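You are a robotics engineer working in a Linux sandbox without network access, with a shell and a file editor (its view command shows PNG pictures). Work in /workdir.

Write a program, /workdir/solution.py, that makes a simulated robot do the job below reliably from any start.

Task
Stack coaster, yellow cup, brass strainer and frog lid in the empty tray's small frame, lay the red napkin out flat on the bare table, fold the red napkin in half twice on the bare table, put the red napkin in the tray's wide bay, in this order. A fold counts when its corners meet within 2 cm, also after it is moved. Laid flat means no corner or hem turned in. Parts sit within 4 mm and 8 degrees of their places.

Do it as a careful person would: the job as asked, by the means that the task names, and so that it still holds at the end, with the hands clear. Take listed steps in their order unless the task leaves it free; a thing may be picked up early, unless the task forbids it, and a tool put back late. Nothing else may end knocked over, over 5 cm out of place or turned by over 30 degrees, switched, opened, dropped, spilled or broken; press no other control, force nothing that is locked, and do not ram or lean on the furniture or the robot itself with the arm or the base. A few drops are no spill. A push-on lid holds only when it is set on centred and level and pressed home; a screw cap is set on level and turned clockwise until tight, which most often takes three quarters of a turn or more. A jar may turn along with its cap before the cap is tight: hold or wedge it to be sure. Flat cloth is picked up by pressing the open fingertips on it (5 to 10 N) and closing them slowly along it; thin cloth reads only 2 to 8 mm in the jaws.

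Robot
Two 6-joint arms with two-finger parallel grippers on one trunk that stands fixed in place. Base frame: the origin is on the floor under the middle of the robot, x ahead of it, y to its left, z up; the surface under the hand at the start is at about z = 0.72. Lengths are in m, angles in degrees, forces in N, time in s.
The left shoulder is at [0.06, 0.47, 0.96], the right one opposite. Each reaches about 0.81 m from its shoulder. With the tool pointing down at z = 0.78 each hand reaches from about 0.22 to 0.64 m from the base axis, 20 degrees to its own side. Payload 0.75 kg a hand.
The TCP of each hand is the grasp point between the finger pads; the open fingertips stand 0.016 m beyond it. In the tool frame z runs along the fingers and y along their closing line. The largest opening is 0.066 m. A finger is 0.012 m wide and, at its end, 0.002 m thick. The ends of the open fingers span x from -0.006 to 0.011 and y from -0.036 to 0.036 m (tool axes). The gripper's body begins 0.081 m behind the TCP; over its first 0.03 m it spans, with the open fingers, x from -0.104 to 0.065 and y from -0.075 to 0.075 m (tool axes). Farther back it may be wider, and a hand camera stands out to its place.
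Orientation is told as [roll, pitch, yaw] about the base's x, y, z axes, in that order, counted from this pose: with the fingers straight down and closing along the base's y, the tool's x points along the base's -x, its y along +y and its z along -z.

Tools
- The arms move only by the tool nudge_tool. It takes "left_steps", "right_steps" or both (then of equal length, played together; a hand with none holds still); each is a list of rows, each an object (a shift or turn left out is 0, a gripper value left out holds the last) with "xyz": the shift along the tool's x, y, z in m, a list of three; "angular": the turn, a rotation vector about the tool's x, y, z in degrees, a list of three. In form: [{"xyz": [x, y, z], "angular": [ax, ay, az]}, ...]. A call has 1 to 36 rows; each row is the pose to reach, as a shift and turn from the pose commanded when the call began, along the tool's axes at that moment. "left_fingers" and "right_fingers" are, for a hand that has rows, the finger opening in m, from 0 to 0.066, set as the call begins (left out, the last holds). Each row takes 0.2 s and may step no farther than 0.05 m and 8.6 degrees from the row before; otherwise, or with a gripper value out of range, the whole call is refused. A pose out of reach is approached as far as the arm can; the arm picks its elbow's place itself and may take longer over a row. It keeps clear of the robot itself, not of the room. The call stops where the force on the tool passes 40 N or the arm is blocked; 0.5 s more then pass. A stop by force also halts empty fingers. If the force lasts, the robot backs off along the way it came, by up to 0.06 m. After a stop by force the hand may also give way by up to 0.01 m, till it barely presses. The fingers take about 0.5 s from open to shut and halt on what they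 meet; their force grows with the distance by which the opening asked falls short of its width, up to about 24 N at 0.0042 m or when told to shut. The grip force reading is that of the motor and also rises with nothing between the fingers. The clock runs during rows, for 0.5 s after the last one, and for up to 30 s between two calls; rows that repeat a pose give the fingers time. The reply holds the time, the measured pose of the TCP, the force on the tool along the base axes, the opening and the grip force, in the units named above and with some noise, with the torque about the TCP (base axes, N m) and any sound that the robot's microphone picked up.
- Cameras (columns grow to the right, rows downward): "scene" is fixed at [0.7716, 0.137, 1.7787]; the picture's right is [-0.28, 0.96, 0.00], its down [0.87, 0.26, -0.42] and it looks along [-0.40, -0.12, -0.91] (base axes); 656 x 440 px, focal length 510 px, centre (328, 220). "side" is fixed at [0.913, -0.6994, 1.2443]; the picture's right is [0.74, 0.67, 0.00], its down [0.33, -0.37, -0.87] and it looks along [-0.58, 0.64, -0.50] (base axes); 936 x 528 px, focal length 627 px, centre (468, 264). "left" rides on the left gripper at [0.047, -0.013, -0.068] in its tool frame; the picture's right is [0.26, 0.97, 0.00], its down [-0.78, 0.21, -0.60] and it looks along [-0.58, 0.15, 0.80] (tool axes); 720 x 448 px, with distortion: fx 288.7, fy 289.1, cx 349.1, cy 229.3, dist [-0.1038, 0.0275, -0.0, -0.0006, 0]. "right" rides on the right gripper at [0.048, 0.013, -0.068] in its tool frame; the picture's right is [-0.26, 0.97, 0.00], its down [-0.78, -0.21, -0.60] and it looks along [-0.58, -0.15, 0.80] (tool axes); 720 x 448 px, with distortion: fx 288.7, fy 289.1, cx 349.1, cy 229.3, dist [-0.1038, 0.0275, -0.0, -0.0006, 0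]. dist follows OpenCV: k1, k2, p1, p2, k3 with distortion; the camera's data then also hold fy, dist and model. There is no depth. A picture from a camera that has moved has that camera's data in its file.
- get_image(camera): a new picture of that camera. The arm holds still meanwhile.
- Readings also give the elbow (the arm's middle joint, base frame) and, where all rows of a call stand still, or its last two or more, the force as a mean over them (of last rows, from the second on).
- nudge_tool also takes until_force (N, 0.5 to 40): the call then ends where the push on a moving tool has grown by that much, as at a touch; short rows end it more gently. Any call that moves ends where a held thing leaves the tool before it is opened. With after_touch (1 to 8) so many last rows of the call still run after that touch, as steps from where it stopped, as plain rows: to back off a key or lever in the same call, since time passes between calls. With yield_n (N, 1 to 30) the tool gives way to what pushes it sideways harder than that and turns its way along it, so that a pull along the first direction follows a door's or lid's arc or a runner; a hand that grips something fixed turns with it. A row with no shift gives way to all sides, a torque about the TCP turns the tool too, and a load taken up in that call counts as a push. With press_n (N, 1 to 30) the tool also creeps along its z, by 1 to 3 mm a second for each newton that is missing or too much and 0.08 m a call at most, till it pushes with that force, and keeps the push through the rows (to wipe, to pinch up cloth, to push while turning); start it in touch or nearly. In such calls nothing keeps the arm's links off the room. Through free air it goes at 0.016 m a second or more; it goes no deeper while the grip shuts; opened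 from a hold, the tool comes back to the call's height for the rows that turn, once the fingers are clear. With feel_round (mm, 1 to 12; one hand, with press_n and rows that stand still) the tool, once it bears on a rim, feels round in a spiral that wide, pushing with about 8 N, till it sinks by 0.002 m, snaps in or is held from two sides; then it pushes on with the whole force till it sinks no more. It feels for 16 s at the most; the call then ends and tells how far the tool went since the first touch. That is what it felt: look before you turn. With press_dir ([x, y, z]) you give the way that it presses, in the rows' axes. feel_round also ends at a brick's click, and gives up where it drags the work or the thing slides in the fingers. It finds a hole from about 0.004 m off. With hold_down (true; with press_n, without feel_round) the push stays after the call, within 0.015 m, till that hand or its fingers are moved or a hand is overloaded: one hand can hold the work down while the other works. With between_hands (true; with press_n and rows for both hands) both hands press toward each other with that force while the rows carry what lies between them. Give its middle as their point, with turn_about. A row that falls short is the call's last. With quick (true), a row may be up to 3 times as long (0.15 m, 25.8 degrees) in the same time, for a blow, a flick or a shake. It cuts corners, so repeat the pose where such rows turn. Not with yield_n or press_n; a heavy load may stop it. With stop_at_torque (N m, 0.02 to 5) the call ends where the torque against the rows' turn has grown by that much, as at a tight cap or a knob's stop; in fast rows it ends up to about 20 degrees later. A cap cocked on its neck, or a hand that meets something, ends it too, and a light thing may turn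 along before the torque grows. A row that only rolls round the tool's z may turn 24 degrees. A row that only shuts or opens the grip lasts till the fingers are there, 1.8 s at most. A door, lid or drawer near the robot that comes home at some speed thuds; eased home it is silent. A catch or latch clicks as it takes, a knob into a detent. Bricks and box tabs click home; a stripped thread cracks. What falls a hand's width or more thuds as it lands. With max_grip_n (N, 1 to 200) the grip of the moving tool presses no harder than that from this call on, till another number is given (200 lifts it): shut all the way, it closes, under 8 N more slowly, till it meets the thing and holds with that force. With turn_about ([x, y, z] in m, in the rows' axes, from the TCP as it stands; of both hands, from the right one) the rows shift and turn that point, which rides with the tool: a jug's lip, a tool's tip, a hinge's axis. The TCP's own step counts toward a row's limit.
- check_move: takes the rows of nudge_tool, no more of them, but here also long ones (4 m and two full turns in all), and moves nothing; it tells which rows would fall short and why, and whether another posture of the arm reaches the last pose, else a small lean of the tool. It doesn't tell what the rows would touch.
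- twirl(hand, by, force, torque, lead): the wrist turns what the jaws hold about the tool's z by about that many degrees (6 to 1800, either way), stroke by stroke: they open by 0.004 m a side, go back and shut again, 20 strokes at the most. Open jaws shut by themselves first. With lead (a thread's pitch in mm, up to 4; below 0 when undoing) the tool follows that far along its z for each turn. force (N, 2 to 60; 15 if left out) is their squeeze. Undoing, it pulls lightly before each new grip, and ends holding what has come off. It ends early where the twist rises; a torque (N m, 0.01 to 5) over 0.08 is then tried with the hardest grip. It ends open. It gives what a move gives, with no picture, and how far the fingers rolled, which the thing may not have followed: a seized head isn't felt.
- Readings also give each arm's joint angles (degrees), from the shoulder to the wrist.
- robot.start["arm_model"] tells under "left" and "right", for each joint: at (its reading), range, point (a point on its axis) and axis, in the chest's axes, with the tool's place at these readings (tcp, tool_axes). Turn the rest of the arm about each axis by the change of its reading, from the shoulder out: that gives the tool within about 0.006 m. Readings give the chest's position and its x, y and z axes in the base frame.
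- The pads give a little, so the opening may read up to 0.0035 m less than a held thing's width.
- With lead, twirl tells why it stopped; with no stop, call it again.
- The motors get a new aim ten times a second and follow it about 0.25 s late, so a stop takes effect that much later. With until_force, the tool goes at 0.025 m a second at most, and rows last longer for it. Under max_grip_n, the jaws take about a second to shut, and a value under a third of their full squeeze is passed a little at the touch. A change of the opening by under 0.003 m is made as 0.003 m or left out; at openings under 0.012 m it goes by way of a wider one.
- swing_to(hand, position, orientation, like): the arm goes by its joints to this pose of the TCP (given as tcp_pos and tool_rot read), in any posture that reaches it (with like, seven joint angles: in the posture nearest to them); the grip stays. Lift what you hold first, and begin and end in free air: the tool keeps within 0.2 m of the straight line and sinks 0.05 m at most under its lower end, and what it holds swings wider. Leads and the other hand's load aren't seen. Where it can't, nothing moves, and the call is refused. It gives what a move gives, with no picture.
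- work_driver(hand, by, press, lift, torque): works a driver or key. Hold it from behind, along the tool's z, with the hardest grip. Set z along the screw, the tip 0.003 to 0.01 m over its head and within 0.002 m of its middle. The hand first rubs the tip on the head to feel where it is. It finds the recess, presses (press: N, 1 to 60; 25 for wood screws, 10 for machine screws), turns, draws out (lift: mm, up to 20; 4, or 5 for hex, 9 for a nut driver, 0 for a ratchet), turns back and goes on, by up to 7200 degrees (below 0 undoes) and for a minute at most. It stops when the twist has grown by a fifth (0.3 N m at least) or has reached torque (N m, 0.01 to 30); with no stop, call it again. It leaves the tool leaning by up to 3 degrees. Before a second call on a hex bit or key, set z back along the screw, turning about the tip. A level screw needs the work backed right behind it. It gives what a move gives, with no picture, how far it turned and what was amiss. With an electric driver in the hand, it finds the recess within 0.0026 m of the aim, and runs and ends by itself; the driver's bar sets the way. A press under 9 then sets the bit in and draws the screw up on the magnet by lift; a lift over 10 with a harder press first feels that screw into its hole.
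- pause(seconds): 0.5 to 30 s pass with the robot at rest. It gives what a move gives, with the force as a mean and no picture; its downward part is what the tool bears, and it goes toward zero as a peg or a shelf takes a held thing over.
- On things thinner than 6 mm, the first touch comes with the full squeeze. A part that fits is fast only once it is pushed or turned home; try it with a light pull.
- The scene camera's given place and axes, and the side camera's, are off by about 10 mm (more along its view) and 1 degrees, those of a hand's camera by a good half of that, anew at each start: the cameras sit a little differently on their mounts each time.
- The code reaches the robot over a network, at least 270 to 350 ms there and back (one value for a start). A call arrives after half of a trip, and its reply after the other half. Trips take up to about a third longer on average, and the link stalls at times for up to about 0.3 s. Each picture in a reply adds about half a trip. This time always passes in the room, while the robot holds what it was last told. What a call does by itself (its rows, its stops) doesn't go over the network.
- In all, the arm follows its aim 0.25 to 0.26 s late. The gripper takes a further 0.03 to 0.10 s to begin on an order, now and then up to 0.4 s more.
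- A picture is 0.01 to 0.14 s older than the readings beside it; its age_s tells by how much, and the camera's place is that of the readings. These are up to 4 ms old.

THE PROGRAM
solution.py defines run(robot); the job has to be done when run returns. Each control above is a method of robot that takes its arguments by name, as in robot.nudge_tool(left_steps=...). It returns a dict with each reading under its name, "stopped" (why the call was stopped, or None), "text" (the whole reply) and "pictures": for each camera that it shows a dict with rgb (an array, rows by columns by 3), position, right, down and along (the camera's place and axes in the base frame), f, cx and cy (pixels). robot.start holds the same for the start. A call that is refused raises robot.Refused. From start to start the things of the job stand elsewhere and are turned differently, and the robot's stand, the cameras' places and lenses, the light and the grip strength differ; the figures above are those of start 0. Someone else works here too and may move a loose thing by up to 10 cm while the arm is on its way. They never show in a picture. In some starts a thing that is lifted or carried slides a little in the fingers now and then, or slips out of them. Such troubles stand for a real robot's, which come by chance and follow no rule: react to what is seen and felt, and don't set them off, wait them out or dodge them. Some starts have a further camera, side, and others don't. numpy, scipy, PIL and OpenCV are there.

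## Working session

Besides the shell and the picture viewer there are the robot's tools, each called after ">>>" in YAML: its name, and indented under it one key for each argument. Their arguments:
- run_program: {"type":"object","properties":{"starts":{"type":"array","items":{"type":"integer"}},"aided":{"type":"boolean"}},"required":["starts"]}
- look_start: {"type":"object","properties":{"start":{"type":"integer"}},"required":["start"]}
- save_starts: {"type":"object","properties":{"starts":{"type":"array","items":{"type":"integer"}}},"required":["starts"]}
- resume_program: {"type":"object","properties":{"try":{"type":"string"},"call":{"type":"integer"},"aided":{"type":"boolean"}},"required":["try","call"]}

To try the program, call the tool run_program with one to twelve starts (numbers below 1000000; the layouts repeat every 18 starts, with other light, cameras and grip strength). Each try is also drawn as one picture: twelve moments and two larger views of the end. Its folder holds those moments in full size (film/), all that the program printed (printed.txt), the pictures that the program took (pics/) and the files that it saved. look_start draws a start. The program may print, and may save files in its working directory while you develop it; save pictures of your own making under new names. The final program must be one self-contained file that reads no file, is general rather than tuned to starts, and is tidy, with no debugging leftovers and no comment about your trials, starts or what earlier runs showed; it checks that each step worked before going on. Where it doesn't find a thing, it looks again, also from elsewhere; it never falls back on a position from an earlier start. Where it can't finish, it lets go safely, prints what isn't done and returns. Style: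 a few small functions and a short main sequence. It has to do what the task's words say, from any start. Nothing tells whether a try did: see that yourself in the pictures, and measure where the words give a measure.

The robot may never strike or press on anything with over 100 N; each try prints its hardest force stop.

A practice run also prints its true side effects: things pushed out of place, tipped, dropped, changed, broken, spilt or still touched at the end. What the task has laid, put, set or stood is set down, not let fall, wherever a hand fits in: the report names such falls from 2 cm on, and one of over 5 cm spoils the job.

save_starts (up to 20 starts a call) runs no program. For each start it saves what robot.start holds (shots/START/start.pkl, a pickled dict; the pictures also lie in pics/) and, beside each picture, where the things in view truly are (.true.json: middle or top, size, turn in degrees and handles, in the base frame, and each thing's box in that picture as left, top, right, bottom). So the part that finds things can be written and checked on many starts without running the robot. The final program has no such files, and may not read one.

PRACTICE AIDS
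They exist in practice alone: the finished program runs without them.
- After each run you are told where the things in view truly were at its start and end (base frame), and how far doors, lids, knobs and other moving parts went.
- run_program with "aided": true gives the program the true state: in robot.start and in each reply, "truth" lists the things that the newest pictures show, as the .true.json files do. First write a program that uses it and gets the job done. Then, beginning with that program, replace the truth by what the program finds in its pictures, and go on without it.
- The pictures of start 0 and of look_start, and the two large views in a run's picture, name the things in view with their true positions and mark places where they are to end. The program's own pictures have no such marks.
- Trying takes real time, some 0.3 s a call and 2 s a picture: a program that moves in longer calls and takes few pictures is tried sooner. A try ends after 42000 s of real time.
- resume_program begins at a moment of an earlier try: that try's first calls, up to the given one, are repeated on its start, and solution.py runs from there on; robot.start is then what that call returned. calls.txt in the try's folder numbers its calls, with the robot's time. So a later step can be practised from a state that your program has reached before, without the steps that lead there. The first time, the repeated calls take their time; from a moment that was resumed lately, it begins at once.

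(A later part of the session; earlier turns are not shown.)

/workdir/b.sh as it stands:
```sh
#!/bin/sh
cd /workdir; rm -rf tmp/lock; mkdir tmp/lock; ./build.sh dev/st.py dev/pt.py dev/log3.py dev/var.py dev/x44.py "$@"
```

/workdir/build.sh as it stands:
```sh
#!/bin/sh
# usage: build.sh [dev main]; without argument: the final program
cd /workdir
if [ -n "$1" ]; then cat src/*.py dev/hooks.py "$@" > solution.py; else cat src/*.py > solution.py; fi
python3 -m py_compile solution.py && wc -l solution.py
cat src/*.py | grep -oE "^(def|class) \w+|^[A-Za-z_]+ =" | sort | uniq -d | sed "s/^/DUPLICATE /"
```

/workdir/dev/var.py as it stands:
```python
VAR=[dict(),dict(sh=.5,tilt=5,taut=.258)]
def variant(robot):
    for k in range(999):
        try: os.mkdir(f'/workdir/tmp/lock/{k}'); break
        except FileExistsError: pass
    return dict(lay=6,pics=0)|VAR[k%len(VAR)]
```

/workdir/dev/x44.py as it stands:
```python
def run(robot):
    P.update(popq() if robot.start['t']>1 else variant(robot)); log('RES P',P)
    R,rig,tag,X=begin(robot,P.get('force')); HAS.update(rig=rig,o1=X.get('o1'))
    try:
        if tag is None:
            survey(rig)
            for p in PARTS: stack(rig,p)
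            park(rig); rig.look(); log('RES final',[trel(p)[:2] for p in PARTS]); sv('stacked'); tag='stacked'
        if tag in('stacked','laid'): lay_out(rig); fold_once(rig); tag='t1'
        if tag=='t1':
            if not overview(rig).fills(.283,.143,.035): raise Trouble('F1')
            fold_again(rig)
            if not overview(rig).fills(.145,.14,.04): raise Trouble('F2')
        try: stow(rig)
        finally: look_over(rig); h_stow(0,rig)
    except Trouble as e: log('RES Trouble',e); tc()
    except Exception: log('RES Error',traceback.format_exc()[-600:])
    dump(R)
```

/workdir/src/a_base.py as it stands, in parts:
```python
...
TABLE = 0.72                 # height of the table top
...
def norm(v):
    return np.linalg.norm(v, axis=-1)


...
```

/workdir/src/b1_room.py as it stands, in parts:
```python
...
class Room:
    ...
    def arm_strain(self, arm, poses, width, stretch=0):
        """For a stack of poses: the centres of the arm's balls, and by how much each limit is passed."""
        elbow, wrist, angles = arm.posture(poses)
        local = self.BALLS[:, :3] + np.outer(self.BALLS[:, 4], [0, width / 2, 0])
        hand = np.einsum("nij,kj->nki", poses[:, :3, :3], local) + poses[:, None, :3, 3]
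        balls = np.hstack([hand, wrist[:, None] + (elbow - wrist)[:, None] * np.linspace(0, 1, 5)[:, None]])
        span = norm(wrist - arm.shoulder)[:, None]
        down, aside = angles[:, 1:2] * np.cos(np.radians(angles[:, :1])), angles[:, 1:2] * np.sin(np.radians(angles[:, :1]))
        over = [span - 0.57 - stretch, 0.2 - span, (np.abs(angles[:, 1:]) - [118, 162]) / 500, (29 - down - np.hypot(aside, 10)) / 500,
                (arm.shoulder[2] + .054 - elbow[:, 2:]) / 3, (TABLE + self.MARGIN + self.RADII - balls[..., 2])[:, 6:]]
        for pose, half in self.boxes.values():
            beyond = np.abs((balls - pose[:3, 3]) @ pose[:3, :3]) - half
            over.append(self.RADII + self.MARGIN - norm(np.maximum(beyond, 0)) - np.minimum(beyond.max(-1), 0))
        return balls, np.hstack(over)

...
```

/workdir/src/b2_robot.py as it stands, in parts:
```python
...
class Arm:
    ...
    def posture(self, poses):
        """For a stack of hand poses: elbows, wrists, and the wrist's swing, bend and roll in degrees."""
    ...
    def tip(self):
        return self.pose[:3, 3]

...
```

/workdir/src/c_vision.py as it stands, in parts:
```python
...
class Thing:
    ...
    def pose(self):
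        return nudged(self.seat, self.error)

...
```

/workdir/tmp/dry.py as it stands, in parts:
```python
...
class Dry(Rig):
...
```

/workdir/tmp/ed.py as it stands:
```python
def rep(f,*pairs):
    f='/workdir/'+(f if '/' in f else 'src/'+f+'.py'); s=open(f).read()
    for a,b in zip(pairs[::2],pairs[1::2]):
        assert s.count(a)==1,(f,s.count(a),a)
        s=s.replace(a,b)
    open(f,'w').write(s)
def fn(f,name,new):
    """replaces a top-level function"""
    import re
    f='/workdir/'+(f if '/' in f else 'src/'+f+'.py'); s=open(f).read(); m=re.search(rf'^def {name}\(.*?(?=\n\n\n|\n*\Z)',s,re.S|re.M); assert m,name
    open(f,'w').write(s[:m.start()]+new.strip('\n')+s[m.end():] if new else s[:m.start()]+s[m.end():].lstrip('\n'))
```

```bash
cd /workdir && cat tmp/dry.py; cat tmp/dry4.py; cat tmp/q2.py; sed -i 's/arm.shoulder\[2\] + .054 - elbow/arm.shoulder[2] - .5 - elbow/' src/b1_room.py && time python3 tmp/dry3.py 0; sed -i 's/arm.shoulder\[2\] - .5 - elbow/arm.shoulder[2] + .054 - elbow/' src/b1_room.py
```

```text
import sys,os; sys.path.insert(0,'tmp')
from lib import *
class Dry(Rig):
    def __init__(s,n):
        Rig.__init__(s,Fake(startof(n))); T=truth(n); s.reset()
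        for k,th in NAMES.items():
            th.put(level([*T[k]['centre'][:2],TABLE],wrap(T[k]['yaw']+90,90 if th is DISH else 180)))
        mark(s.room,TRAY,DISH); s.room.edge=TRAY.place[0]-.128; s.room.put('crate',at_height(TRAY.place+[.344,.231,0],.155),[.203,.203,.158])
    def reset(s): s.j4=s.j6=s.miss=s.worst=0; s.j5=99
    def stat(s):
        r=f"{s.j4:.0f}/{s.j5:.0f}/{s.j6:.0f}"+(f" MISS{s.miss*1000:.0f}" if s.miss>.002 else '')+(f" S{s.worst*1000:.0f}" if s.worst>.003 else ''); s.reset(); return r
    def ease(s,*a,**k):
        e,w=Rig.ease(s,*a,**k)
        if not any(a[1]): return e,w
        s.worst=max(s.worst,w)
        if w>.003 and not k.get('alone') and os.environ.get('V'):
            for i,g in enumerate(e):
                G={**now(s.arms),**g}; P={x:p[None] for x,p in G.items()}; W={x:x.width for x in G}; t=s.room.strain(P,W,G)[0]
                if t.max()>.003:
                    nb=len(Room.RADII); names=['span','near','bend','roll','wedge']+['table']*(nb-6)+[f'{b}{j}' for b in s.room.boxes for j in range(nb)]
                    names=[x.side[0]+':'+n for x in G for n in names]+[f'arms{j}' for j in range(nb)]
                    print('   ',i,len(e),[(names[j],round(t[j]*1000)) for j in np.argsort(-t)[:3]],[(p[:3,3].round(3).tolist(),round(heading(p[:3,1])-90),round(np.degrees(np.arccos(-p[2,2]))),round(heading(p[:3,2]))) for p in G.values()])
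        return e,w
    def move(s,*st,speed=.14,grip=None,**k):
        for g in fill([now(st[0]),*st],.02,4):
            for a,p in g.items():
                a.joints,m=a.solve(p,a.joints); d=np.degrees(a.joints); s.miss=max(s.miss,m); s.j4=max(s.j4,abs(d[3])); s.j5=min(s.j5,d[4]); s.j6=max(s.j6,abs(d[5]))
                if grip is not None: a.width=max(grip,.003)
        return True
    def stay(s,arms,rows=1,grip=None,**k):
        for a in arms:
            if grip is not None: a.width=.053 if k.get('max_grip_n')==22 else max(grip,.003)
    def look(s,arm=None): return None
    def send(s,rows,grip,o): s.stay(list(rows),grip=grip)
def still_there(*a): return True
def in_hand(*a): pass
if __name__=='__main__':
  import lib; lib.still_there=still_there; lib.in_hand=in_hand
  for n in map(int,sys.argv[1:] or range(18)):
    r=Dry(n); o=[]
    try:
        park(r); tour(r); o.append('tour '+r.stat()); mark(r.room,*PARTS)
        for p in PARTS:
            del r.room.boxes[p.name]; c,*plan=plan_grip(r,p,p.pose,seat(p))
            if c>=NO_WAY: o.append(p.name[:3]+' NOWAY'); p.put(seat(p))
            else: shift(r,p,seat(p),*plan); o.append(f"{p.name[:3]} {plan[0].side[0]}{plan[1]},{plan[2]:.0f},{plan[3]:.0f} "+r.stat())
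            mark(r.room,p)
        park(r); r.reset()
        class O: middle=DISH.place
        lib.overview=lambda *a:O; draw_out(r,lay_site(r.room)); o.append('draw '+r.stat()+str(r.right.tip[:2].round(2)))
    except Trouble as e: o.append(str(e)+r.stat())
    print(n,' | '.join(o))
import sys,os; sys.path.insert(0,'tmp')
import lib
from dry import *
def show(P):
    z=P[:3,2]; return f'hd{heading(P[:3,1])-90:.0f} t{np.degrees(np.arccos(min(1,-z[2]))):.0f}>{heading(z):.0f}'
C={}
class FO:
    def __init__(s,*a): pass
    def tip_near(s,p,w,**k): return Corner(at_height(p,0),8,90) if w>.05 else Corner(p,0,90)
lib.Outline=FO; OUT=[]
def dbg(n,*a):
    if n in('pulled','pressed','release'): OUT.append(n[:4]+' '+C['r'].stat()+' '+show((a[0] if n!='pulled' else C['r'].right).pose))
lib.DBG=dbg
for n in map(int,sys.argv[1:] or range(18)):
    r=C['r']=Dry(n); OUT.clear()
    for p in PARTS: p.put(seat(p)); mark(r.room,p)
    try:
        park(r); r.reset(); s=lay_site(r.room); OUT.append(str(s[:2].round(3)))
        OUT.append(str(lay_by(r,[Corner(s+[.015,.015,0],20,90),Corner(s+[.155,-.085,0],108,90)],s)))
    except Trouble as e: OUT.append(str(e)+r.stat())
    print(n,' | '.join(OUT))
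import sys; sys.path.insert(0,'tmp')
import lib
from dry import *
lib.still_there=still_there; lib.in_hand=in_hand
def show(P):
    z=P[:3,2]; return f'hd{heading(P[:3,1])-90:.0f} t{np.degrees(np.arccos(min(1,-z[2]))):.0f}>{heading(z):.0f}'
_p=Dry.press
def press(s,a,*k,**kk):
    if k==(4,4): o.append('DRAG '+show(a.pose)+' j2 %.1f'%np.degrees(a.joints[1])+' '+s.stat())
Dry.press=press
for n in map(int,sys.argv[1:] or range(18)):
    r=Dry(n); o=[]
    try:
        park(r); mark(r.room,*PARTS)
        for p in PARTS:
            del r.room.boxes[p.name]; c,*plan=plan_grip(r,p,p.pose,seat(p))
            if c>=NO_WAY:
                lib.shift=lambda r,p,g,*pl:o.append(f'near {pl[0].side[0]}{pl[1]}'); bring_nearer(r,p)
            else: o.append(f'{plan[0].side[0]}{plan[1]}:{c:.0f}')
            p.put(seat(p)); mark(r.room,p)
    except Trouble as e: o.append(str(e))
    print(n,*o)
0 [0.33  0.027] | pin hd-90 t21>-74 | sli hd-26 t58>96 | sli | sli | far | far | far | far | off | 
    y0.021 | pin hd90 t21>74 | sli hd44 t56>-95 | sli | sli | up | lay | lay | lay | off
real	0m2.677s
user	0m2.684s
sys	0m0.110s
```

```bash
cd /workdir && cat tmp/lib.py | head -30; cat > tmp/d5.py <<'E'
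import sys,os; sys.path.insert(0,'tmp')
import lib
from dry import *
_m=Dry.move
def mv(s,*st,**k):
    r=_m(s,*st,**k)
    for a in st[0]:
        e,w,an=a.posture(a.pose[None])
        if e[0,2]-a.shoulder[2]<.075: print(a.side,'j2 %.1f'%np.degrees(a.joints[1]),'elbow %.3f'%(e[0,2]-a.shoulder[2]),a.tip.round(3),np.degrees(a.limits[1]))
    return r
Dry.move=mv
exec(open('tmp/dry3.py').read())
E
sed -i 's/arm.shoulder\[2\] + .054 - elbow/arm.shoulder[2] - .5 - elbow/' src/b1_room.py && python3 tmp/d5.py 0 2 9 12; sed -i 's/arm.shoulder\[2\] - .5 - elbow/arm.shoulder[2] + .054 - elbow/' src/b1_room.py; grep -n "def drag" -A32 src/e_stack.py
```

```text
import sys; sys.path.insert(0,"/workdir/tmp")
import pickle,sys,json,glob,time
for f in sorted(glob.glob('/workdir/src/*.py')): exec(compile(open(f).read(),f,'exec'))
np.set_printoptions(precision=3,suppress=True,linewidth=200)
def truth(n):
    T={}
    for f in glob.glob(f'/workdir/shots/{n}/pics/*.true.json'):
        for t in json.load(open(f))['things']: T[t['name']]=t
    if 'guest tray' not in T: b=T["tray's wide bay"]['top']; T['guest tray']=dict(centre=[b[0],b[1]-.044,.728],yaw=-90.,foot_top_z=[.72,.736])
    return T
def startof(n): return pickle.load(open(f'/workdir/shots/{n}/start.pkl','rb'))
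def furnish_true(room,T):
    t=np.array(T['guest tray']['centre']); d=T['bamboo dish']
    room.put('tray',t,[.095,.14,.008]); room.put('stack',[t[0],t[1]-.0915,.775],[.026,.026,.055])
    room.put('dish',d['centre'],[.086,.086,.011],d['yaw']); room.put('crate',[t[0]+.115+.2,t[1]+.04+.2,.875],[.2,.2,.155])
NAMES={'guest tray':TRAY,'bamboo dish':DISH,'wooden coaster':COASTER,'yellow guest cup':CUP,'brass strainer':STRAINER,'frog lid':LID}
def tpose(t):
    return level([*t['centre'][:2],t['foot_top_z'][0] if 'foot_top_z' in t else TABLE],t['yaw']+90)
def draw(view,things,im=None,s=1):
    im=cv2.resize(view.rgb[...,::-1].copy(),None,fx=s,fy=s,interpolation=cv2.INTER_CUBIC) if im is None else im
    for th in things:
        p=view.project(apply(th.pose,th.hull))
        if np.abs(p).max()<3000: cv2.polylines(im,[cv2.convexHull(((p+.5)*s*16-8).astype(np.int32))],True,(0,255,0),1,cv2.LINE_AA,4)
    return im
from mont import mont
from PIL import Image
class Fake:
    def __init__(s,start): s.start=start
def loadrun(run):
    start,P=pickle.load(open(run+'/log.pkl','rb')); rig=Rig(Fake(start)); V=[]; T={t['name']:t for t in start.get('truth',[])}
0 [0.33  0.027] | pin hd-90 t21>-74 | sli hd-26 t58>96 | sli | sli | far | far | far | far | off | 
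    y0.021 | pin hd90 t21>74 | sli hd44 t56>-95 | sli | sli | up | lay | lay | lay | off
2 [0.373 0.042] | pin hd-90 t21>-74 | sli hd-26 t58>92 | sli | sli | far | far | far | far | off | 
    y0.043 | pin hd90 t21>74 | sli hd26 t58>-92 | sli | sli | up | lay | lay | lay | off
left j2 65.2 elbow 0.073 [ 0.313 -0.188  0.732] [-104.   70.]
left j2 66.6 elbow 0.065 [ 0.415 -0.121  0.751] [-104.   70.]
left j2 66.7 elbow 0.065 [ 0.415 -0.109  0.735] [-104.   70.]
9 [ 0.305 -0.073] | pin hd-90 t45>-84 | sli hd-44 t54>92 | sli | sli | far | far | far | far | off | 
    y0.009 | pin hd90 t12>59 | sli hd24 t54>-96 | sli | sli | up | lay | lay | lay | off
12 [0.373 0.12 ] | pin hd-90 t21>-74 | sli hd-47 t58>92 | sli | sli | far | far | far | far | off | 
    y0.062 | pin hd90 t21>74 | sli hd26 t58>-92 | sli | sli | up | lay | lay | lay | off
132:def drag(rig, part, goal):
133-    """Draws a flat part over the table with shut fingertips."""
134-    arm = rig.left
135-    touch = unit(at_height(arm.shoulder - part.place, -TABLE)) * .01 + UP * part.hull[:, 2].max()
136-    outward, places = heading(part.place - arm.shoulder), np.linspace(part.place, goal[:3, 3], 5)
137-    way, strain = min((rig.ease([{arm: hand_pose(place + touch, outward + side, 30)} for place in places], HELD, 0)
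138-                       for side in (0, 45, 90)), key=lambda way: max(way[1], .002))
139-    if strain > Room.MARGIN:
140-        raise Trouble(f"cannot reach the {part.name}")
141-    rig.travel({arm: way[0][arm] @ frame(position=[.01, 0, -.07])}, grip=OPEN)
142-    if still_there(part, rig.look(arm)):
143-        rig.move(lifted(way[0], .02), lifted(way[0], .003), grip=0, speed=0.04)
144-        rig.press(arm, 4, 4)
145-        rig.move(*[lifted(station, arm.tip[2] - way[0][arm][2, 3]) for station in way[1:]], speed=0.04, **arm.pressing(4))
146-        rig.steer(lifted(now([arm]), .04), speed=0.08)
147-
148-
149-def bring_nearer(rig, part):
150-    """Moves a part that no hand can take to the stack to a free spot from which one can."""
151-    options = []
152-    for way in range(90, 300, 30):
153-        for distance in np.arange(.025, .23, .025):
154-            goal = shifted(part.pose, toward(way) * distance)
155-            if max(rig.room.top_near(point, .012) for point in apply(goal, part.hull[4::9])) == TABLE:
156-                cost, *plan = plan_grip(rig, part, part.pose, goal, .018) if part.round else [0]
157-                options.append((cost + plan_grip(rig, part, goal, seat(part))[0] + 200 * distance, goal, plan))
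158-            elif not part.round:
159-                break
160-    cost, goal, plan = min(options, key=lambda option: option[0], default=(NO_WAY, None, None))
161-    if cost >= NO_WAY:
162-        raise Trouble(f"cannot reach the {part.name}")
163-    if part.round:
164-        shift(rig, part, goal, *plan)
```

```bash
cd /workdir/tmp && cat > e220.py <<'E'
from ed import *
rep('b1_room','''                (arm.shoulder[2] + .054 - elbow[:, 2:]) / 3, (TABLE''','''                np.hypot(out - 0.302, np.minimum(rise - 0.047, 0)) - 0.294, (TABLE''',
'''        span = norm(wrist - arm.shoulder)[:, None]
        down,''','''        out, rise = norm((wrist - arm.shoulder)[:, None, :2]), wrist[:, 2:] - arm.shoulder[2]
        span = np.hypot(out, rise)
        down,''')
E
python3 e220.py; cd ..; sed -i "s/'roll','wedge'\]/'roll','wedge','elbow']/" tmp/dry.py; python3 tmp/dry3.py 0 2 9 10 12 16 17 & python3 tmp/dry4.py 0 2 9 10 12 16 17; wait; python3 tmp/q2.py
```

```text
0 [ 0.292 -0.011] | pres 11/53/73 hd-252 t10>108 | pull 11/54/73 hd-265 t10>95 | pres 36/56/103 hd8 t30>8 | rele 42/24/103 hd-45 t15>135 | True
2 [0.392 0.011] | pres 59/47/91 hd-267 t40>93 | pull 47/52/90 hd-268 t20>66 | pres 43/54/98 hd8 t35>8 | rele 43/30/98 hd-45 t15>135 | True
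9 [ 0.292 -0.104] | pres 14/45/85 hd-252 t10>108 | pull 13/46/84 hd-265 t10>95 | pres 62/49/71 S4 hd-22 t30>-22 | rele 57/19/79 hd-45 t15>135 | True
10 [ 0.292 -0.109] | pres 14/45/85 hd-252 t10>108 | pull 13/46/85 hd-265 t10>95 | pres 64/50/70 S3 hd-22 t30>-22 | rele 58/19/80 hd-45 t15>135 | True
12 [0.392 0.1  ] | False
16 [ 0.29  -0.064] | pres 13/48/79 hd-252 t10>108 | pull 13/49/79 hd-265 t10>95 | pres 34/63/94 hd3 t30>3 | rele 52/19/94 hd-45 t15>135 | True
17 [0.29 0.  ] | pres 11/54/72 hd-252 t10>108 | pull 11/55/72 hd-265 t10>95 | pres 31/54/99 hd8 t25>8 | rele 39/24/98 hd-45 t15>135 | True
0 [0.33  0.027] | pin hd-90 t21>-74 | sli hd-26 t58>96 | sli | sli | far | far | far | far | off | 
    y0.021 | pin hd90 t21>74 | sli hd44 t56>-95 | sli | sli | up | lay | lay | lay | off
2 [0.373 0.042] | pin hd-90 t21>-74 | sli hd-26 t58>92 | sli | sli | far | far | far | far | off | 
    y0.043 | pin hd90 t21>74 | sli hd26 t58>-92 | sli | sli | up | lay | lay | lay | off
9 [ 0.305 -0.073] | pin hd-90 t45>-84 | sli hd-44 t54>92 | sli | sli | far | far | far | far | off | 
    y0.009 | pin hd90 t12>59 | sli hd24 t54>-96 | sli | sli | up | lay | lay | lay | off
10 [ 0.305 -0.075] | pin hd-90 t45>-84 | sli hd-44 t54>92 | sli | sli | far | far | far | far | off | 
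    y0.009 | pin hd90 t12>59 | sli hd24 t54>-96 | sli | sli | up | lay | lay | lay | off
12 [0.373 0.12 ] | pin hd-90 t21>-74 | sli hd-47 t58>92 | sli | sli | far | far | far | far | off | 
    y0.062 | pin hd90 t21>74 | sli hd26 t58>-92 | sli | sli | up | lay | lay | lay | off
16 [ 0.305 -0.026] | pin hd-90 t31>-80 | sli hd-26 t58>96 | sli | sli | far | far | far | far | off | 
    y0.009 | pin hd90 t16>69 | sli hd24 t54>-96 | sli | sli | up | lay | lay | lay | off
17 [0.33  0.041] | pin hd-90 t21>-74 | sli hd-26 t58>96 | sli | sli | far | far | far | far | off | 
    y0.021 | pin hd90 t21>74 | sli hd47 t60>-95 | sli | sli | up | lay | lay | lay | off
0 l-10:78 l20:18 l5:0 l5:3
1 l45:142 l10:5 l5:0 l5:3
2 DRAG hd-10 t36>-4 j2 63.7 21/25/61 l35:35 l10:5 l5:9
3 l-25:66 l20:18 l35:34 l5:2
4 l5:20 l25:24 l10:5 l5:3
5 l-5:37 l25:25 l5:0 l5:2
6 DRAG hd-3 t43>15 j2 37.3 95/31/112 l15:17 l5:0 l5:3
7 l20:61 l25:24 l15:10 l5:3
8 l45:101 l30:29 l5:0 l10:12
9 DRAG hd-11 t51>17 j2 67.7 68/40/63 r40:58 r40:59 l15:14
10 DRAG hd-27 t21>-1 j2 57.5 17/48/56 l25:23 l35:35 l15:14
11 l0:26 l20:21 l5:0 l5:2
12 l-25:74 l25:23 l5:0 l10:6
13 l5:21 l20:19 l5:0 l5:5
14 l-20:42 l15:14 l5:0 l5:2
15 DRAG hd-2 t37>22 j2 48.2 56/30/63 l35:34 l5:0 l20:17
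16 DRAG hd-24 t29>3 j2 36.6 51/23/55 l35:37 l5:0 l5:4
17 l5:19 l5:0 l5:0 l5:3
```

```bash
cd /workdir && ./b.sh && df -h /workdir | tail -1
```

```text
2196 solution.py
/dev/vda        252G  9.2G   73G  12% /
```

>>> run_program:
  starts: [216,217,218,219,221,223,225,226,228,230,232,233]
  aided: true

```text
start 216: the program ran to its end; ended at 660 s after 361 calls; force stops 0; side effects: none; picture: runs/219_start216/film.png
truly, at the start (base frame, m): wooden coaster middle [0.597, 0.286, 0.728], turned 164.0 degrees; yellow guest cup middle [0.587, 0.156, 0.745], turned 103.0 degrees; brass strainer middle [0.428, 0.124, 0.736], turned 94.0 degrees; frog lid middle [0.366, 0.035, 0.737], turned -45.0 degrees; red napkin middle [0.399, -0.296, 0.738], its own corners [[0.318, -0.227, 0.749], [0.323, -0.365, 0.748], [0.481, -0.365, 0.725], [0.466, -0.215, 0.73]], 31% lying open; bare table top [0.493, 0.04, 0.72], turned -90.0 degrees; tray's wide bay top [0.385, 0.364, 0.726], turned -90.0 degrees; bamboo dish middle [0.402, -0.296, 0.731], turned -86.0 degrees; guest tray middle [0.385, 0.32, 0.728], turned -90.0 degrees
truly, at the end (base frame, m): wooden coaster middle [0.386, 0.225, 0.734], turned -90.0 degrees; yellow guest cup middle [0.385, 0.225, 0.765], turned 131.0 degrees; brass strainer middle [0.385, 0.225, 0.784], turned 99.0 degrees; frog lid middle [0.385, 0.224, 0.811], turned 5.0 degrees; red napkin middle [0.399, 0.358, 0.73], its own corners [[0.463, 0.437, 0.73], [0.463, 0.428, 0.727], [0.462, 0.421, 0.734], [0.46, 0.425, 0.729]], 26% lying open; bare table top [0.493, 0.04, 0.72], turned -90.0 degrees; tray's wide bay top [0.385, 0.364, 0.726], turned -90.0 degrees; guest tray middle [0.385, 0.32, 0.728],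 turned -90.0 degrees; bamboo dish middle [0.402, -0.296, 0.731], turned -86.0 degrees
truly, parts that move: tea scale tare button slides from 0 (shut) to 2 (open) mm: -0 at the start, -0 to -0 on the way, -0 at the end

start 217: the program ran to its end; ended at 715 s after 364 calls; force stops 0; side effects: none; picture: runs/219_start217/film.png
truly, at the start (base frame, m): wooden coaster middle [0.575, 0.3, 0.728], turned -81.0 degrees; yellow guest cup middle [0.564, 0.192, 0.745], turned -87.0 degrees; brass strainer middle [0.48, 0.098, 0.736], turned -136.0 degrees; frog lid middle [0.374, 0.106, 0.737], turned -177.0 degrees; red napkin middle [0.407, -0.265, 0.738], its own corners [[0.317, -0.209, 0.749], [0.343, -0.345, 0.748], [0.499, -0.321, 0.725], [0.462, -0.175, 0.73]], 31% lying open; bare table top [0.493, 0.04, 0.72], turned -90.0 degrees; tray's wide bay top [0.385, 0.364, 0.726], turned -90.0 degrees; bamboo dish middle [0.41, -0.265, 0.731], turned -77.0 degrees; guest tray middle [0.385, 0.32, 0.728], turned -90.0 degrees; spare wooden slat middle [0.692, 0.385, 0.886], turned -90.0 degrees; white tea cup middle [0.702, 0.458, 0.872], turned 145.0 degrees
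truly, at the end (base frame, m): wooden coaster middle [0.384, 0.227, 0.734], turned 89.0 degrees; yellow guest cup middle [0.383, 0.226, 0.765], turned -94.0 degrees; brass strainer middle [0.385, 0.227, 0.784], turned -132.0 degrees; frog lid middle [0.384, 0.227, 0.811], turned -145.0 degrees; red napkin middle [0.391, 0.368, 0.732], its own corners [[0.465, 0.424, 0.73], [0.462, 0.417, 0.727], [0.467, 0.422, 0.733], [0.457, 0.432, 0.728]], 27% lying open; bare table top [0.493, 0.04, 0.72], turned -90.0 degrees; tray's wide bay top [0.385, 0.364, 0.726], turned -90.0 degrees; guest tray middle [0.384, 0.32, 0.728], turned -90.0 degrees; bamboo dish middle [0.41, -0.265, 0.731], turned -77.0 degrees
truly, parts that move: tea scale tare button slides from 0 (shut) to 2 (open) mm: -0 at the start, -0 to -0 on the way, -0 at the end

start 218: the program ran to its end; ended at 487 s after 228 calls; force stops 0; side effects: none; picture: runs/219_start218/film.png
truly, at the start (base frame, m): wooden coaster middle [0.743, 0.305, 0.728], turned 52.0 degrees; yellow guest cup middle [0.667, 0.168, 0.745], turned 3.0 degrees; brass strainer middle [0.491, 0.064, 0.736], turned -88.0 degrees; frog lid middle [0.484, 0.175, 0.737], turned -159.0 degrees; red napkin middle [0.527, -0.272, 0.738], its own corners [[0.443, -0.208, 0.749], [0.455, -0.345, 0.748], [0.613, -0.337, 0.725], [0.591, -0.188, 0.73]], 31% lying open; bare table top [0.593, 0.09, 0.72], turned -90.0 degrees; tray's wide bay top [0.485, 0.414, 0.726], turned -90.0 degrees; guest tray middle [0.485, 0.37, 0.728], turned -90.0 degrees; spare wooden slat middle [0.792, 0.435, 0.886], turned -90.0 degrees; bamboo dish middle [0.53, -0.273, 0.731], turned -83.0 degrees
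truly, at the end (base frame, m): wooden coaster middle [0.486, 0.276, 0.734], turned 90.0 degrees; yellow guest cup middle [0.485, 0.276, 0.765], turned -33.0 degrees; brass strainer middle [0.486, 0.276, 0.784], turned -48.0 degrees; frog lid middle [0.486, 0.276, 0.811], turned -178.0 degrees; red napkin middle [0.531, 0.086, 0.732], its own corners [[0.539, 0.229, 0.726], [0.402, 0.036, 0.721], [0.549, -0.071, 0.721], [0.596, 0.12, 0.723]], 45% lying open; bare table top [0.593, 0.09, 0.72], turned -90.0 degrees; tray's wide bay top [0.485, 0.414, 0.726], turned -90.0 degrees; bamboo dish middle [0.53, -0.273, 0.731], turned -83.0 degrees; moss-glazed tasting cup middle [0.899, 0.019, 0.754], turned 150.0 degrees; black tasting cup middle [0.924, -0.08, 0.756], turned 125.0 degrees; tea serving jug middle [0.913, -0.219, 0.764], turned -130.0 degrees; wooden tea tray middle [0.915, 0.065, 0.73], turned -91.0 degrees; pitted tasting cup middle [0.927, 0.107, 0.756], turned 175.0 degrees; box lid middle [0.72, -0.48, 0.806], turned -85.0 degrees; guest tray middle [0.485, 0.37, 0.728], turned -90.0 degrees
truly, parts that move: tea scale tare button slides from 0 (shut) to 2 (open) mm: -0 at the start, -0 to -0 on the way, -0 at the end

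start 219: the program ran to its end; ended at 451 s after 214 calls; force stops 0; side effects: none; picture: runs/219_start219/film.png
truly, at the start (base frame, m): wooden coaster middle [0.629, 0.334, 0.728], turned -34.0 degrees; yellow guest cup middle [0.627, 0.224, 0.745], turned -83.0 degrees; brass strainer middle [0.566, 0.04, 0.736], turned 46.0 degrees; frog lid middle [0.452, 0.105, 0.737], turned -124.0 degrees; red napkin middle [0.468, -0.21, 0.738], its own corners [[0.384, -0.147, 0.749], [0.396, -0.284, 0.748], [0.555, -0.275, 0.725], [0.531, -0.126, 0.73]], 31% lying open; bare table top [0.543, 0.09, 0.72], turned -90.0 degrees; tray's wide bay top [0.435, 0.414, 0.726], turned -90.0 degrees; guest tray middle [0.435, 0.37, 0.728], turned -90.0 degrees; bamboo dish middle [0.471, -0.211, 0.731], turned -82.0 degrees; spare wooden slat middle [0.741, 0.435, 0.886], turned -90.0 degrees; white tea cup middle [0.752, 0.508, 0.872], turned 145.0 degrees; purple-banded tea cup middle [0.715, 0.585, 0.876], turned 171.0 degrees
truly, at the end (base frame, m): wooden coaster middle [0.435, 0.276, 0.734], turned 92.0 degrees; yellow guest cup middle [0.435, 0.275, 0.765], turned -117.0 degrees; brass strainer middle [0.435, 0.275, 0.784], turned 100.0 degrees; frog lid middle [0.434, 0.274, 0.811], turned -89.0 degrees; red napkin middle [0.469, 0.113, 0.733], its own corners [[0.418, 0.175, 0.721], [0.347, 0.062, 0.721], [0.502, -0.039, 0.721], [0.558, 0.138, 0.723]], 44% lying open; bare table top [0.543, 0.09, 0.72], turned -90.0 degrees; tray's wide bay top [0.435, 0.414, 0.726], turned -90.0 degrees; bamboo dish middle [0.471, -0.211, 0.731], turned -82.0 degrees; moss-glazed tasting cup middle [0.849, 0.019, 0.754], turned 150.0 degrees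; black tasting cup middle [0.874, -0.08, 0.756], turned 125.0 degrees; wooden tea tray middle [0.865, 0.065, 0.73], turned -91.0 degrees; guest tray middle [0.435, 0.37, 0.728], turned -90.0 degrees; pitted tasting cup middle [0.877, 0.108, 0.756], turned 175.0 degrees; tea serving jug middle [0.863, -0.219, 0.764], turned -130.0 degrees; white-rimmed tasting cup middle [0.845, 0.203, 0.754], turned -160.0 degrees

start 221: the program ran to its end; ended at 257 s after 133 calls; force stops 0; side effects: none; picture: runs/219_start221/film.png
truly, at the start (base frame, m): wooden coaster middle [0.535, 0.364, 0.728], turned 6.0 degrees; yellow guest cup middle [0.655, 0.22, 0.745], turned 102.0 degrees; brass strainer middle [0.438, 0.171, 0.736], turned 28.0 degrees; frog lid middle [0.332, 0.219, 0.737], turned -62.0 degrees; red napkin middle [0.416, -0.261, 0.738], its own corners [[0.35, -0.178, 0.749], [0.328, -0.314, 0.748], [0.483, -0.345, 0.725], [0.498, -0.195, 0.73]], 31% lying open; bare table top [0.493, 0.14, 0.72], turned -90.0 degrees; tray's wide bay top [0.385, 0.464, 0.726], turned -90.0 degrees; guest tray middle [0.385, 0.42, 0.728], turned -90.0 degrees; bamboo dish middle [0.419, -0.262, 0.731], turned -97.0 degrees; spare wooden slat middle [0.692, 0.485, 0.886], turned -90.0 degrees
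truly, at the end (base frame, m): wooden coaster middle [0.385, 0.325, 0.734], turned 90.0 degrees; yellow guest cup middle [0.385, 0.324, 0.765], turned 52.0 degrees; brass strainer middle [0.387, 0.323, 0.784], turned 43.0 degrees; frog lid middle [0.304, 0.262, 0.733], turned 161.0 degrees; red napkin middle [0.416, -0.261, 0.738], its own corners [[0.35, -0.178, 0.749], [0.328, -0.314, 0.748], [0.483, -0.345, 0.725], [0.498, -0.195, 0.73]], 31% lying open; bare table top [0.493, 0.14, 0.72], turned -90.0 degrees; tray's wide bay top [0.385, 0.464, 0.726], turned -90.0 degrees; bamboo dish middle [0.419, -0.262, 0.731], turned -97.0 degrees; guest tray middle [0.385, 0.42, 0.728], turned -90.0 degrees

start 223: the program ran to its end; ended at 696 s after 373 calls; force stops 0; side effects: none; picture: runs/219_start223/film.png
truly, at the start (base frame, m): wooden coaster middle [0.594, 0.277, 0.728], turned -64.0 degrees; yellow guest cup middle [0.617, 0.148, 0.745], turned 167.0 degrees; brass strainer middle [0.501, 0.061, 0.736], turned 85.0 degrees; frog lid middle [0.324, 0.02, 0.737], turned 76.0 degrees; red napkin middle [0.499, -0.266, 0.738], its own corners [[0.482, -0.162, 0.749], [0.396, -0.269, 0.748], [0.516, -0.373, 0.725], [0.603, -0.25, 0.73]], 31% lying open; bare table top [0.493, 0.04, 0.72], turned -90.0 degrees; tray's wide bay top [0.385, 0.364, 0.726], turned -90.0 degrees; bamboo dish middle [0.5, -0.269, 0.731], turned -127.0 degrees; wood-grain tea cup middle [0.711, 0.613, 0.87], turned 170.0 degrees
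truly, at the end (base frame, m): wooden coaster middle [0.385, 0.226, 0.734], turned -91.0 degrees; yellow guest cup middle [0.385, 0.227, 0.765], turned 120.0 degrees; brass strainer middle [0.385, 0.227, 0.784], turned 92.0 degrees; frog lid middle [0.385, 0.226, 0.811], turned 118.0 degrees; red napkin middle [0.45, -0.049, 0.724], its own corners [[0.577, -0.061, 0.721], [0.55, -0.051, 0.721], [0.49, 0.02, 0.73], [0.493, -0.01, 0.723]], 34% lying open; bare table top [0.493, 0.04, 0.72], turned -90.0 degrees; tray's wide bay top [0.385, 0.364, 0.726], turned -90.0 degrees; guest tray middle [0.385, 0.32, 0.728], turned -90.0 degrees; bamboo dish middle [0.5, -0.269, 0.731], turned -127.0 degrees
truly, parts that move: tea scale tare button slides from 0 (shut) to 2 (open) mm: -0 at the start, -0 to -0 on the way, -0 at the end

start 225: the program ran to its end; ended at 821 s after 423 calls; force stops 0; side effects: none; picture: runs/219_start225/film.png
truly, at the start (base frame, m): wooden coaster middle [0.688, 0.188, 0.728], turned -2.0 degrees; yellow guest cup middle [0.61, -0.067, 0.745], turned -25.0 degrees; brass strainer middle [0.486, -0.085, 0.736], turned -78.0 degrees; frog lid middle [0.357, -0.051, 0.737], turned 148.0 degrees; red napkin middle [0.455, -0.385, 0.738], its own corners [[0.392, -0.301, 0.749], [0.366, -0.436, 0.748], [0.521, -0.471, 0.725], [0.539, -0.322, 0.73]], 32% lying open; bare table top [0.493, -0.06, 0.72], turned -90.0 degrees; tray's wide bay top [0.385, 0.264, 0.726], turned -90.0 degrees; bamboo dish middle [0.458, -0.387, 0.731], turned -98.0 degrees; guest tray middle [0.385, 0.22, 0.728], turned -90.0 degrees; box lid middle [0.62, -0.63, 0.806], turned -85.0 degrees
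truly, at the end (base frame, m): wooden coaster middle [0.383, 0.126, 0.734], turned 90.0 degrees; yellow guest cup middle [0.383, 0.126, 0.765], turned 1.0 degrees; brass strainer middle [0.384, 0.125, 0.784], turned -41.0 degrees; frog lid middle [0.384, 0.126, 0.811], turned 133.0 degrees; red napkin middle [0.389, 0.282, 0.739], its own corners [[0.457, 0.326, 0.731], [0.458, 0.326, 0.727], [0.453, 0.303, 0.729], [0.433, 0.345, 0.727]], 22% lying open; bare table top [0.493, -0.06, 0.72], turned -90.0 degrees; tray's wide bay top [0.385, 0.264, 0.726], turned -90.0 degrees; guest tray middle [0.385, 0.22, 0.728], turned -90.0 degrees; bamboo dish middle [0.458, -0.387, 0.731], turned -98.0 degrees
truly, parts that move: tea scale tare button slides from 0 (shut) to 2 (open) mm: -0 at the start, -0 to -0 on the way, -0 at the end

start 226: the program ran to its end; ended at 861 s after 461 calls; force stops 0; side effects: none; picture: runs/219_start226/film.png
truly, at the start (base frame, m): wooden coaster middle [0.609, 0.16, 0.728], turned -112.0 degrees; yellow guest cup middle [0.548, 0.054, 0.745], turned -56.0 degrees; brass strainer middle [0.45, -0.07, 0.736], turned -137.0 degrees; frog lid middle [0.358, -0.062, 0.737], turned 112.0 degrees; red napkin middle [0.439, -0.402, 0.738], its own corners [[0.39, -0.308, 0.749], [0.342, -0.437, 0.748], [0.489, -0.497, 0.725], [0.532, -0.353, 0.73]], 31% lying open; bare table top [0.493, -0.06, 0.72], turned -90.0 degrees; tray's wide bay top [0.385, 0.264, 0.726], turned -90.0 degrees; guest tray middle [0.385, 0.22, 0.728], turned -90.0 degrees; bamboo dish middle [0.441, -0.403, 0.731], turned -108.0 degrees; spare wooden slat middle [0.691, 0.285, 0.886], turned -90.0 degrees; box lid middle [0.62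, -0.63, 0.806], turned -85.0 degrees
truly, at the end (base frame, m): wooden coaster middle [0.383, 0.128, 0.734], turned -90.0 degrees; yellow guest cup middle [0.383, 0.127, 0.765], turned -32.0 degrees; brass strainer middle [0.382, 0.127, 0.784], turned -167.0 degrees; frog lid middle [0.383, 0.127, 0.811], turned 84.0 degrees; red napkin middle [0.384, 0.259, 0.732], its own corners [[0.457, 0.335, 0.727], [0.453, 0.316, 0.727], [0.421, 0.331, 0.731], [0.45, 0.323, 0.728]], 27% lying open; bare table top [0.493, -0.06, 0.72], turned -90.0 degrees; tray's wide bay top [0.385, 0.265, 0.726], turned -90.0 degrees; guest tray middle [0.385, 0.221, 0.728], turned -90.0 degrees; bamboo dish middle [0.441, -0.403, 0.731], turned -108.0 degrees

start 228: the program ran to its end; ended at 528 s after 250 calls; force stops 0; side effects: none; picture: runs/219_start228/film.png
truly, at the start (base frame, m): wooden coaster middle [0.642, 0.348, 0.728], turned 148.0 degrees; yellow guest cup middle [0.649, 0.216, 0.745], turned 34.0 degrees; brass strainer middle [0.412, 0.226, 0.736], turned 47.0 degrees; frog lid middle [0.557, 0.168, 0.737], turned 86.0 degrees; red napkin middle [0.606, -0.19, 0.738], its own corners [[0.508, -0.15, 0.749], [0.556, -0.28, 0.748], [0.706, -0.231, 0.725], [0.646, -0.093, 0.73]], 32% lying open; bare table top [0.593, 0.14, 0.72], turned -90.0 degrees; tray's wide bay top [0.485, 0.464, 0.726], turned -90.0 degrees; guest tray middle [0.485, 0.42, 0.728], turned -90.0 degrees; bamboo dish middle [0.609, -0.19, 0.731], turned -68.0 degrees
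truly, at the end (base frame, m): wooden coaster middle [0.486, 0.326, 0.734], turned -90.0 degrees; yellow guest cup middle [0.485, 0.326, 0.765], turned -1.0 degrees; brass strainer middle [0.485, 0.324, 0.784], turned 61.0 degrees; frog lid middle [0.484, 0.324, 0.811], turned 99.0 degrees; red napkin middle [0.497, 0.1, 0.725], its own corners [[0.594, 0.238, 0.74], [0.356, 0.221, 0.728], [0.371, -0.035, 0.727], [0.594, 0.017, 0.721]], 87% lying open; bare table top [0.593, 0.14, 0.72], turned -90.0 degrees; tray's wide bay top [0.485, 0.464, 0.726], turned -90.0 degrees; guest tray middle [0.485, 0.42, 0.728], turned -90.0 degrees; bamboo dish middle [0.609, -0.19, 0.731], turned -68.0 degrees
truly, parts that move: tea scale tare button slides from 0 (shut) to 2 (open) mm: -0 at the start, -0 to -0 on the way, -0 at the end

start 230: the program ran to its end; ended at 393 s after 187 calls; force stops 0; side effects: none; picture: runs/219_start230/film.png
truly, at the start (base frame, m): wooden coaster middle [0.545, 0.385, 0.728], turned -138.0 degrees; yellow guest cup middle [0.568, 0.152, 0.745], turned 175.0 degrees; brass strainer middle [0.452, 0.167, 0.736], turned -127.0 degrees; frog lid middle [0.362, 0.115, 0.737], turned -78.0 degrees; red napkin middle [0.384, -0.202, 0.738], its own corners [[0.315, -0.122, 0.749], [0.299, -0.259, 0.748], [0.456, -0.283, 0.725], [0.464, -0.133, 0.73]], 31% lying open; bare table top [0.493, 0.14, 0.72], turned -90.0 degrees; tray's wide bay top [0.385, 0.464, 0.726], turned -90.0 degrees; bamboo dish middle [0.387, -0.203, 0.731], turned -94.0 degrees; spare wooden slat middle [0.691, 0.485, 0.886], turned -90.0 degrees; guest tray middle [0.385, 0.42, 0.728], turned -90.0 degrees; white tea cup middle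 [0.702, 0.558, 0.872], turned 145.0 degrees; purple-banded tea cup middle [0.665, 0.635, 0.876], turned 171.0 degrees; box lid middle [0.62, -0.43, 0.806], turned -85.0 degrees; two-frog rock figurine middle [0.781, 0.523, 0.823], turned -90.0 degrees; wide white-rimmed tea cup middle [0.76, 0.582, 0.838], turned -176.0 degrees; frog tomato figurine middle [0.775, 0.596, 0.873], turned -143.0 degrees
truly, at the end (base frame, m): wooden coaster middle [0.384, 0.325, 0.734], turned -90.0 degrees; yellow guest cup middle [0.384, 0.324, 0.765], turned 152.0 degrees; brass strainer middle [0.385, 0.324, 0.784], turned -115.0 degrees; frog lid middle [0.385, 0.323, 0.811], turned -35.0 degrees; red napkin middle [0.434, 0.157, 0.731], its own corners [[0.418, 0.258, 0.724], [0.31, 0.117, 0.721], [0.456, 0.007, 0.721], [0.524, 0.186, 0.724]], 42% lying open; bare table top [0.493, 0.14, 0.72], turned -90.0 degrees; tray's wide bay top [0.385, 0.464, 0.726], turned -90.0 degrees; bamboo dish middle [0.387, -0.203, 0.731], turned -94.0 degrees; moss-glazed tasting cup middle [0.799, 0.069, 0.754], turned 150.0 degrees; guest tray middle [0.385, 0.42, 0.728], turned -90.0 degrees; black tasting cup middle [0.824, -0.03, 0.756], turned 125.0 degrees; wooden tea tray middle [0.815, 0.115, 0.73], turned -91.0 degrees; tea serving jug middle [0.813, -0.169, 0.764], turned -130.0 degrees; pitted tasting cup middle [0.827, 0.158, 0.756], turned 175.0 degrees; white-rimmed tasting cup middle [0.795, 0.253, 0.754], turned -160.0 degrees
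truly, parts that move: tea scale tare button slides from 0 (shut) to 2 (open) mm: -0 at the start, -0 to -0 on the way, -0 at the end

start 232: the program ran to its end; ended at 655 s after 356 calls; force stops 0; side effects: none; picture: runs/219_start232/film.png
truly, at the start (base frame, m): wooden coaster middle [0.504, 0.226, 0.728], turned 80.0 degrees; yellow guest cup middle [0.518, -0.031, 0.745], turned -127.0 degrees; brass strainer middle [0.461, 0.059, 0.736], turned -8.0 degrees; frog lid middle [0.292, 0.017, 0.737], turned 68.0 degrees; red napkin middle [0.444, -0.344, 0.738], its own corners [[0.369, -0.27, 0.749], [0.364, -0.408, 0.748], [0.522, -0.419, 0.725], [0.518, -0.268, 0.73]], 31% lying open; bare table top [0.443, -0.01, 0.72], turned -90.0 degrees; tray's wide bay top [0.335, 0.314, 0.726], turned -90.0 degrees; bamboo dish middle [0.447, -0.345, 0.731], turned -90.0 degrees; guest tray middle [0.335, 0.27, 0.728], turned -90.0 degrees; box lid middle [0.57, -0.58, 0.806], turned -85.0 degrees; gift box middle [0.57, -0.58, 0.768], turned -85.0 degrees; tea serving jug middle [0.763, -0.319, 0.764], turned -130.0 degrees
truly, at the end (base frame, m): wooden coaster middle [0.334, 0.175, 0.734], turned 90.0 degrees; yellow guest cup middle [0.334, 0.175, 0.765], turned -75.0 degrees; brass strainer middle [0.335, 0.175, 0.784], turned 44.0 degrees; frog lid middle [0.335, 0.175, 0.811], turned 161.0 degrees; red napkin middle [0.346, 0.307, 0.734], its own corners [[0.421, 0.368, 0.734], [0.424, 0.356, 0.733], [0.409, 0.376, 0.731], [0.411, 0.351, 0.731]], 27% lying open; bare table top [0.443, -0.01, 0.72], turned -90.0 degrees; tray's wide bay top [0.335, 0.312, 0.726], turned -90.0 degrees; guest tray middle [0.335,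 0.268, 0.728], turned -90.0 degrees; bamboo dish middle [0.447, -0.345, 0.731], turned -90.0 degrees
truly, parts that move: tea scale tare button slides from 0 (shut) to 2 (open) mm: -0 at the start, -0 to -0 on the way, -0 at the end

start 233: the program ran to its end; ended at 303 s after 174 calls; force stops 0; side effects: none; picture: runs/219_start233/film.png
truly, at the start (base frame, m): wooden coaster middle [0.534, 0.303, 0.728], turned 107.0 degrees; yellow guest cup middle [0.534, 0.176, 0.745], turned 163.0 degrees; brass strainer middle [0.458, 0.067, 0.736], turned 55.0 degrees; frog lid middle [0.287, 0.162, 0.737], turned -83.0 degrees; red napkin middle [0.323, -0.311, 0.738], its own corners [[0.264, -0.223, 0.749], [0.231, -0.357, 0.748], [0.383, -0.4, 0.725], [0.41, -0.252, 0.73]], 31% lying open; bare table top [0.443, 0.09, 0.72], turned -90.0 degrees; tray's wide bay top [0.335, 0.414, 0.726], turned -90.0 degrees; guest tray middle [0.335, 0.37, 0.728], turned -90.0 degrees; spare wooden slat middle [0.641, 0.435, 0.886], turned -90.0 degrees; bamboo dish middle [0.326, -0.312, 0.731], turned -102.0 degrees; white tea cup middle [0.652, 0.508, 0.872], turned 145.0 degrees; white-rimmed tasting cup middle [0.745, 0.203, 0.754], turned -160.0 degrees
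truly, at the end (base frame, m): wooden coaster middle [0.334, 0.277, 0.734], turned 90.0 degrees; yellow guest cup middle [0.335, 0.277, 0.765], turned 158.0 degrees; brass strainer middle [0.334, 0.272, 0.807], turned -7.0 degrees; frog lid middle [0.287, 0.162, 0.737], turned -83.0 degrees; red napkin middle [0.323, -0.311, 0.738], its own corners [[0.264, -0.223, 0.749], [0.231, -0.357, 0.748], [0.383, -0.4, 0.725], [0.41, -0.252, 0.73]], 31% lying open; bare table top [0.443, 0.09, 0.72], turned -90.0 degrees; tray's wide bay top [0.335, 0.414, 0.726], turned -90.0 degrees; bamboo dish middle [0.326, -0.312, 0.731], turned -102.0 degrees; guest tray middle [0.335, 0.37, 0.728], turned -90.0 degrees
truly, parts that move: tea scale tare button slides from 0 (shut) to 2 (open) mm: -0 at the start, -0 to -0 on the way, -0 at the end
```

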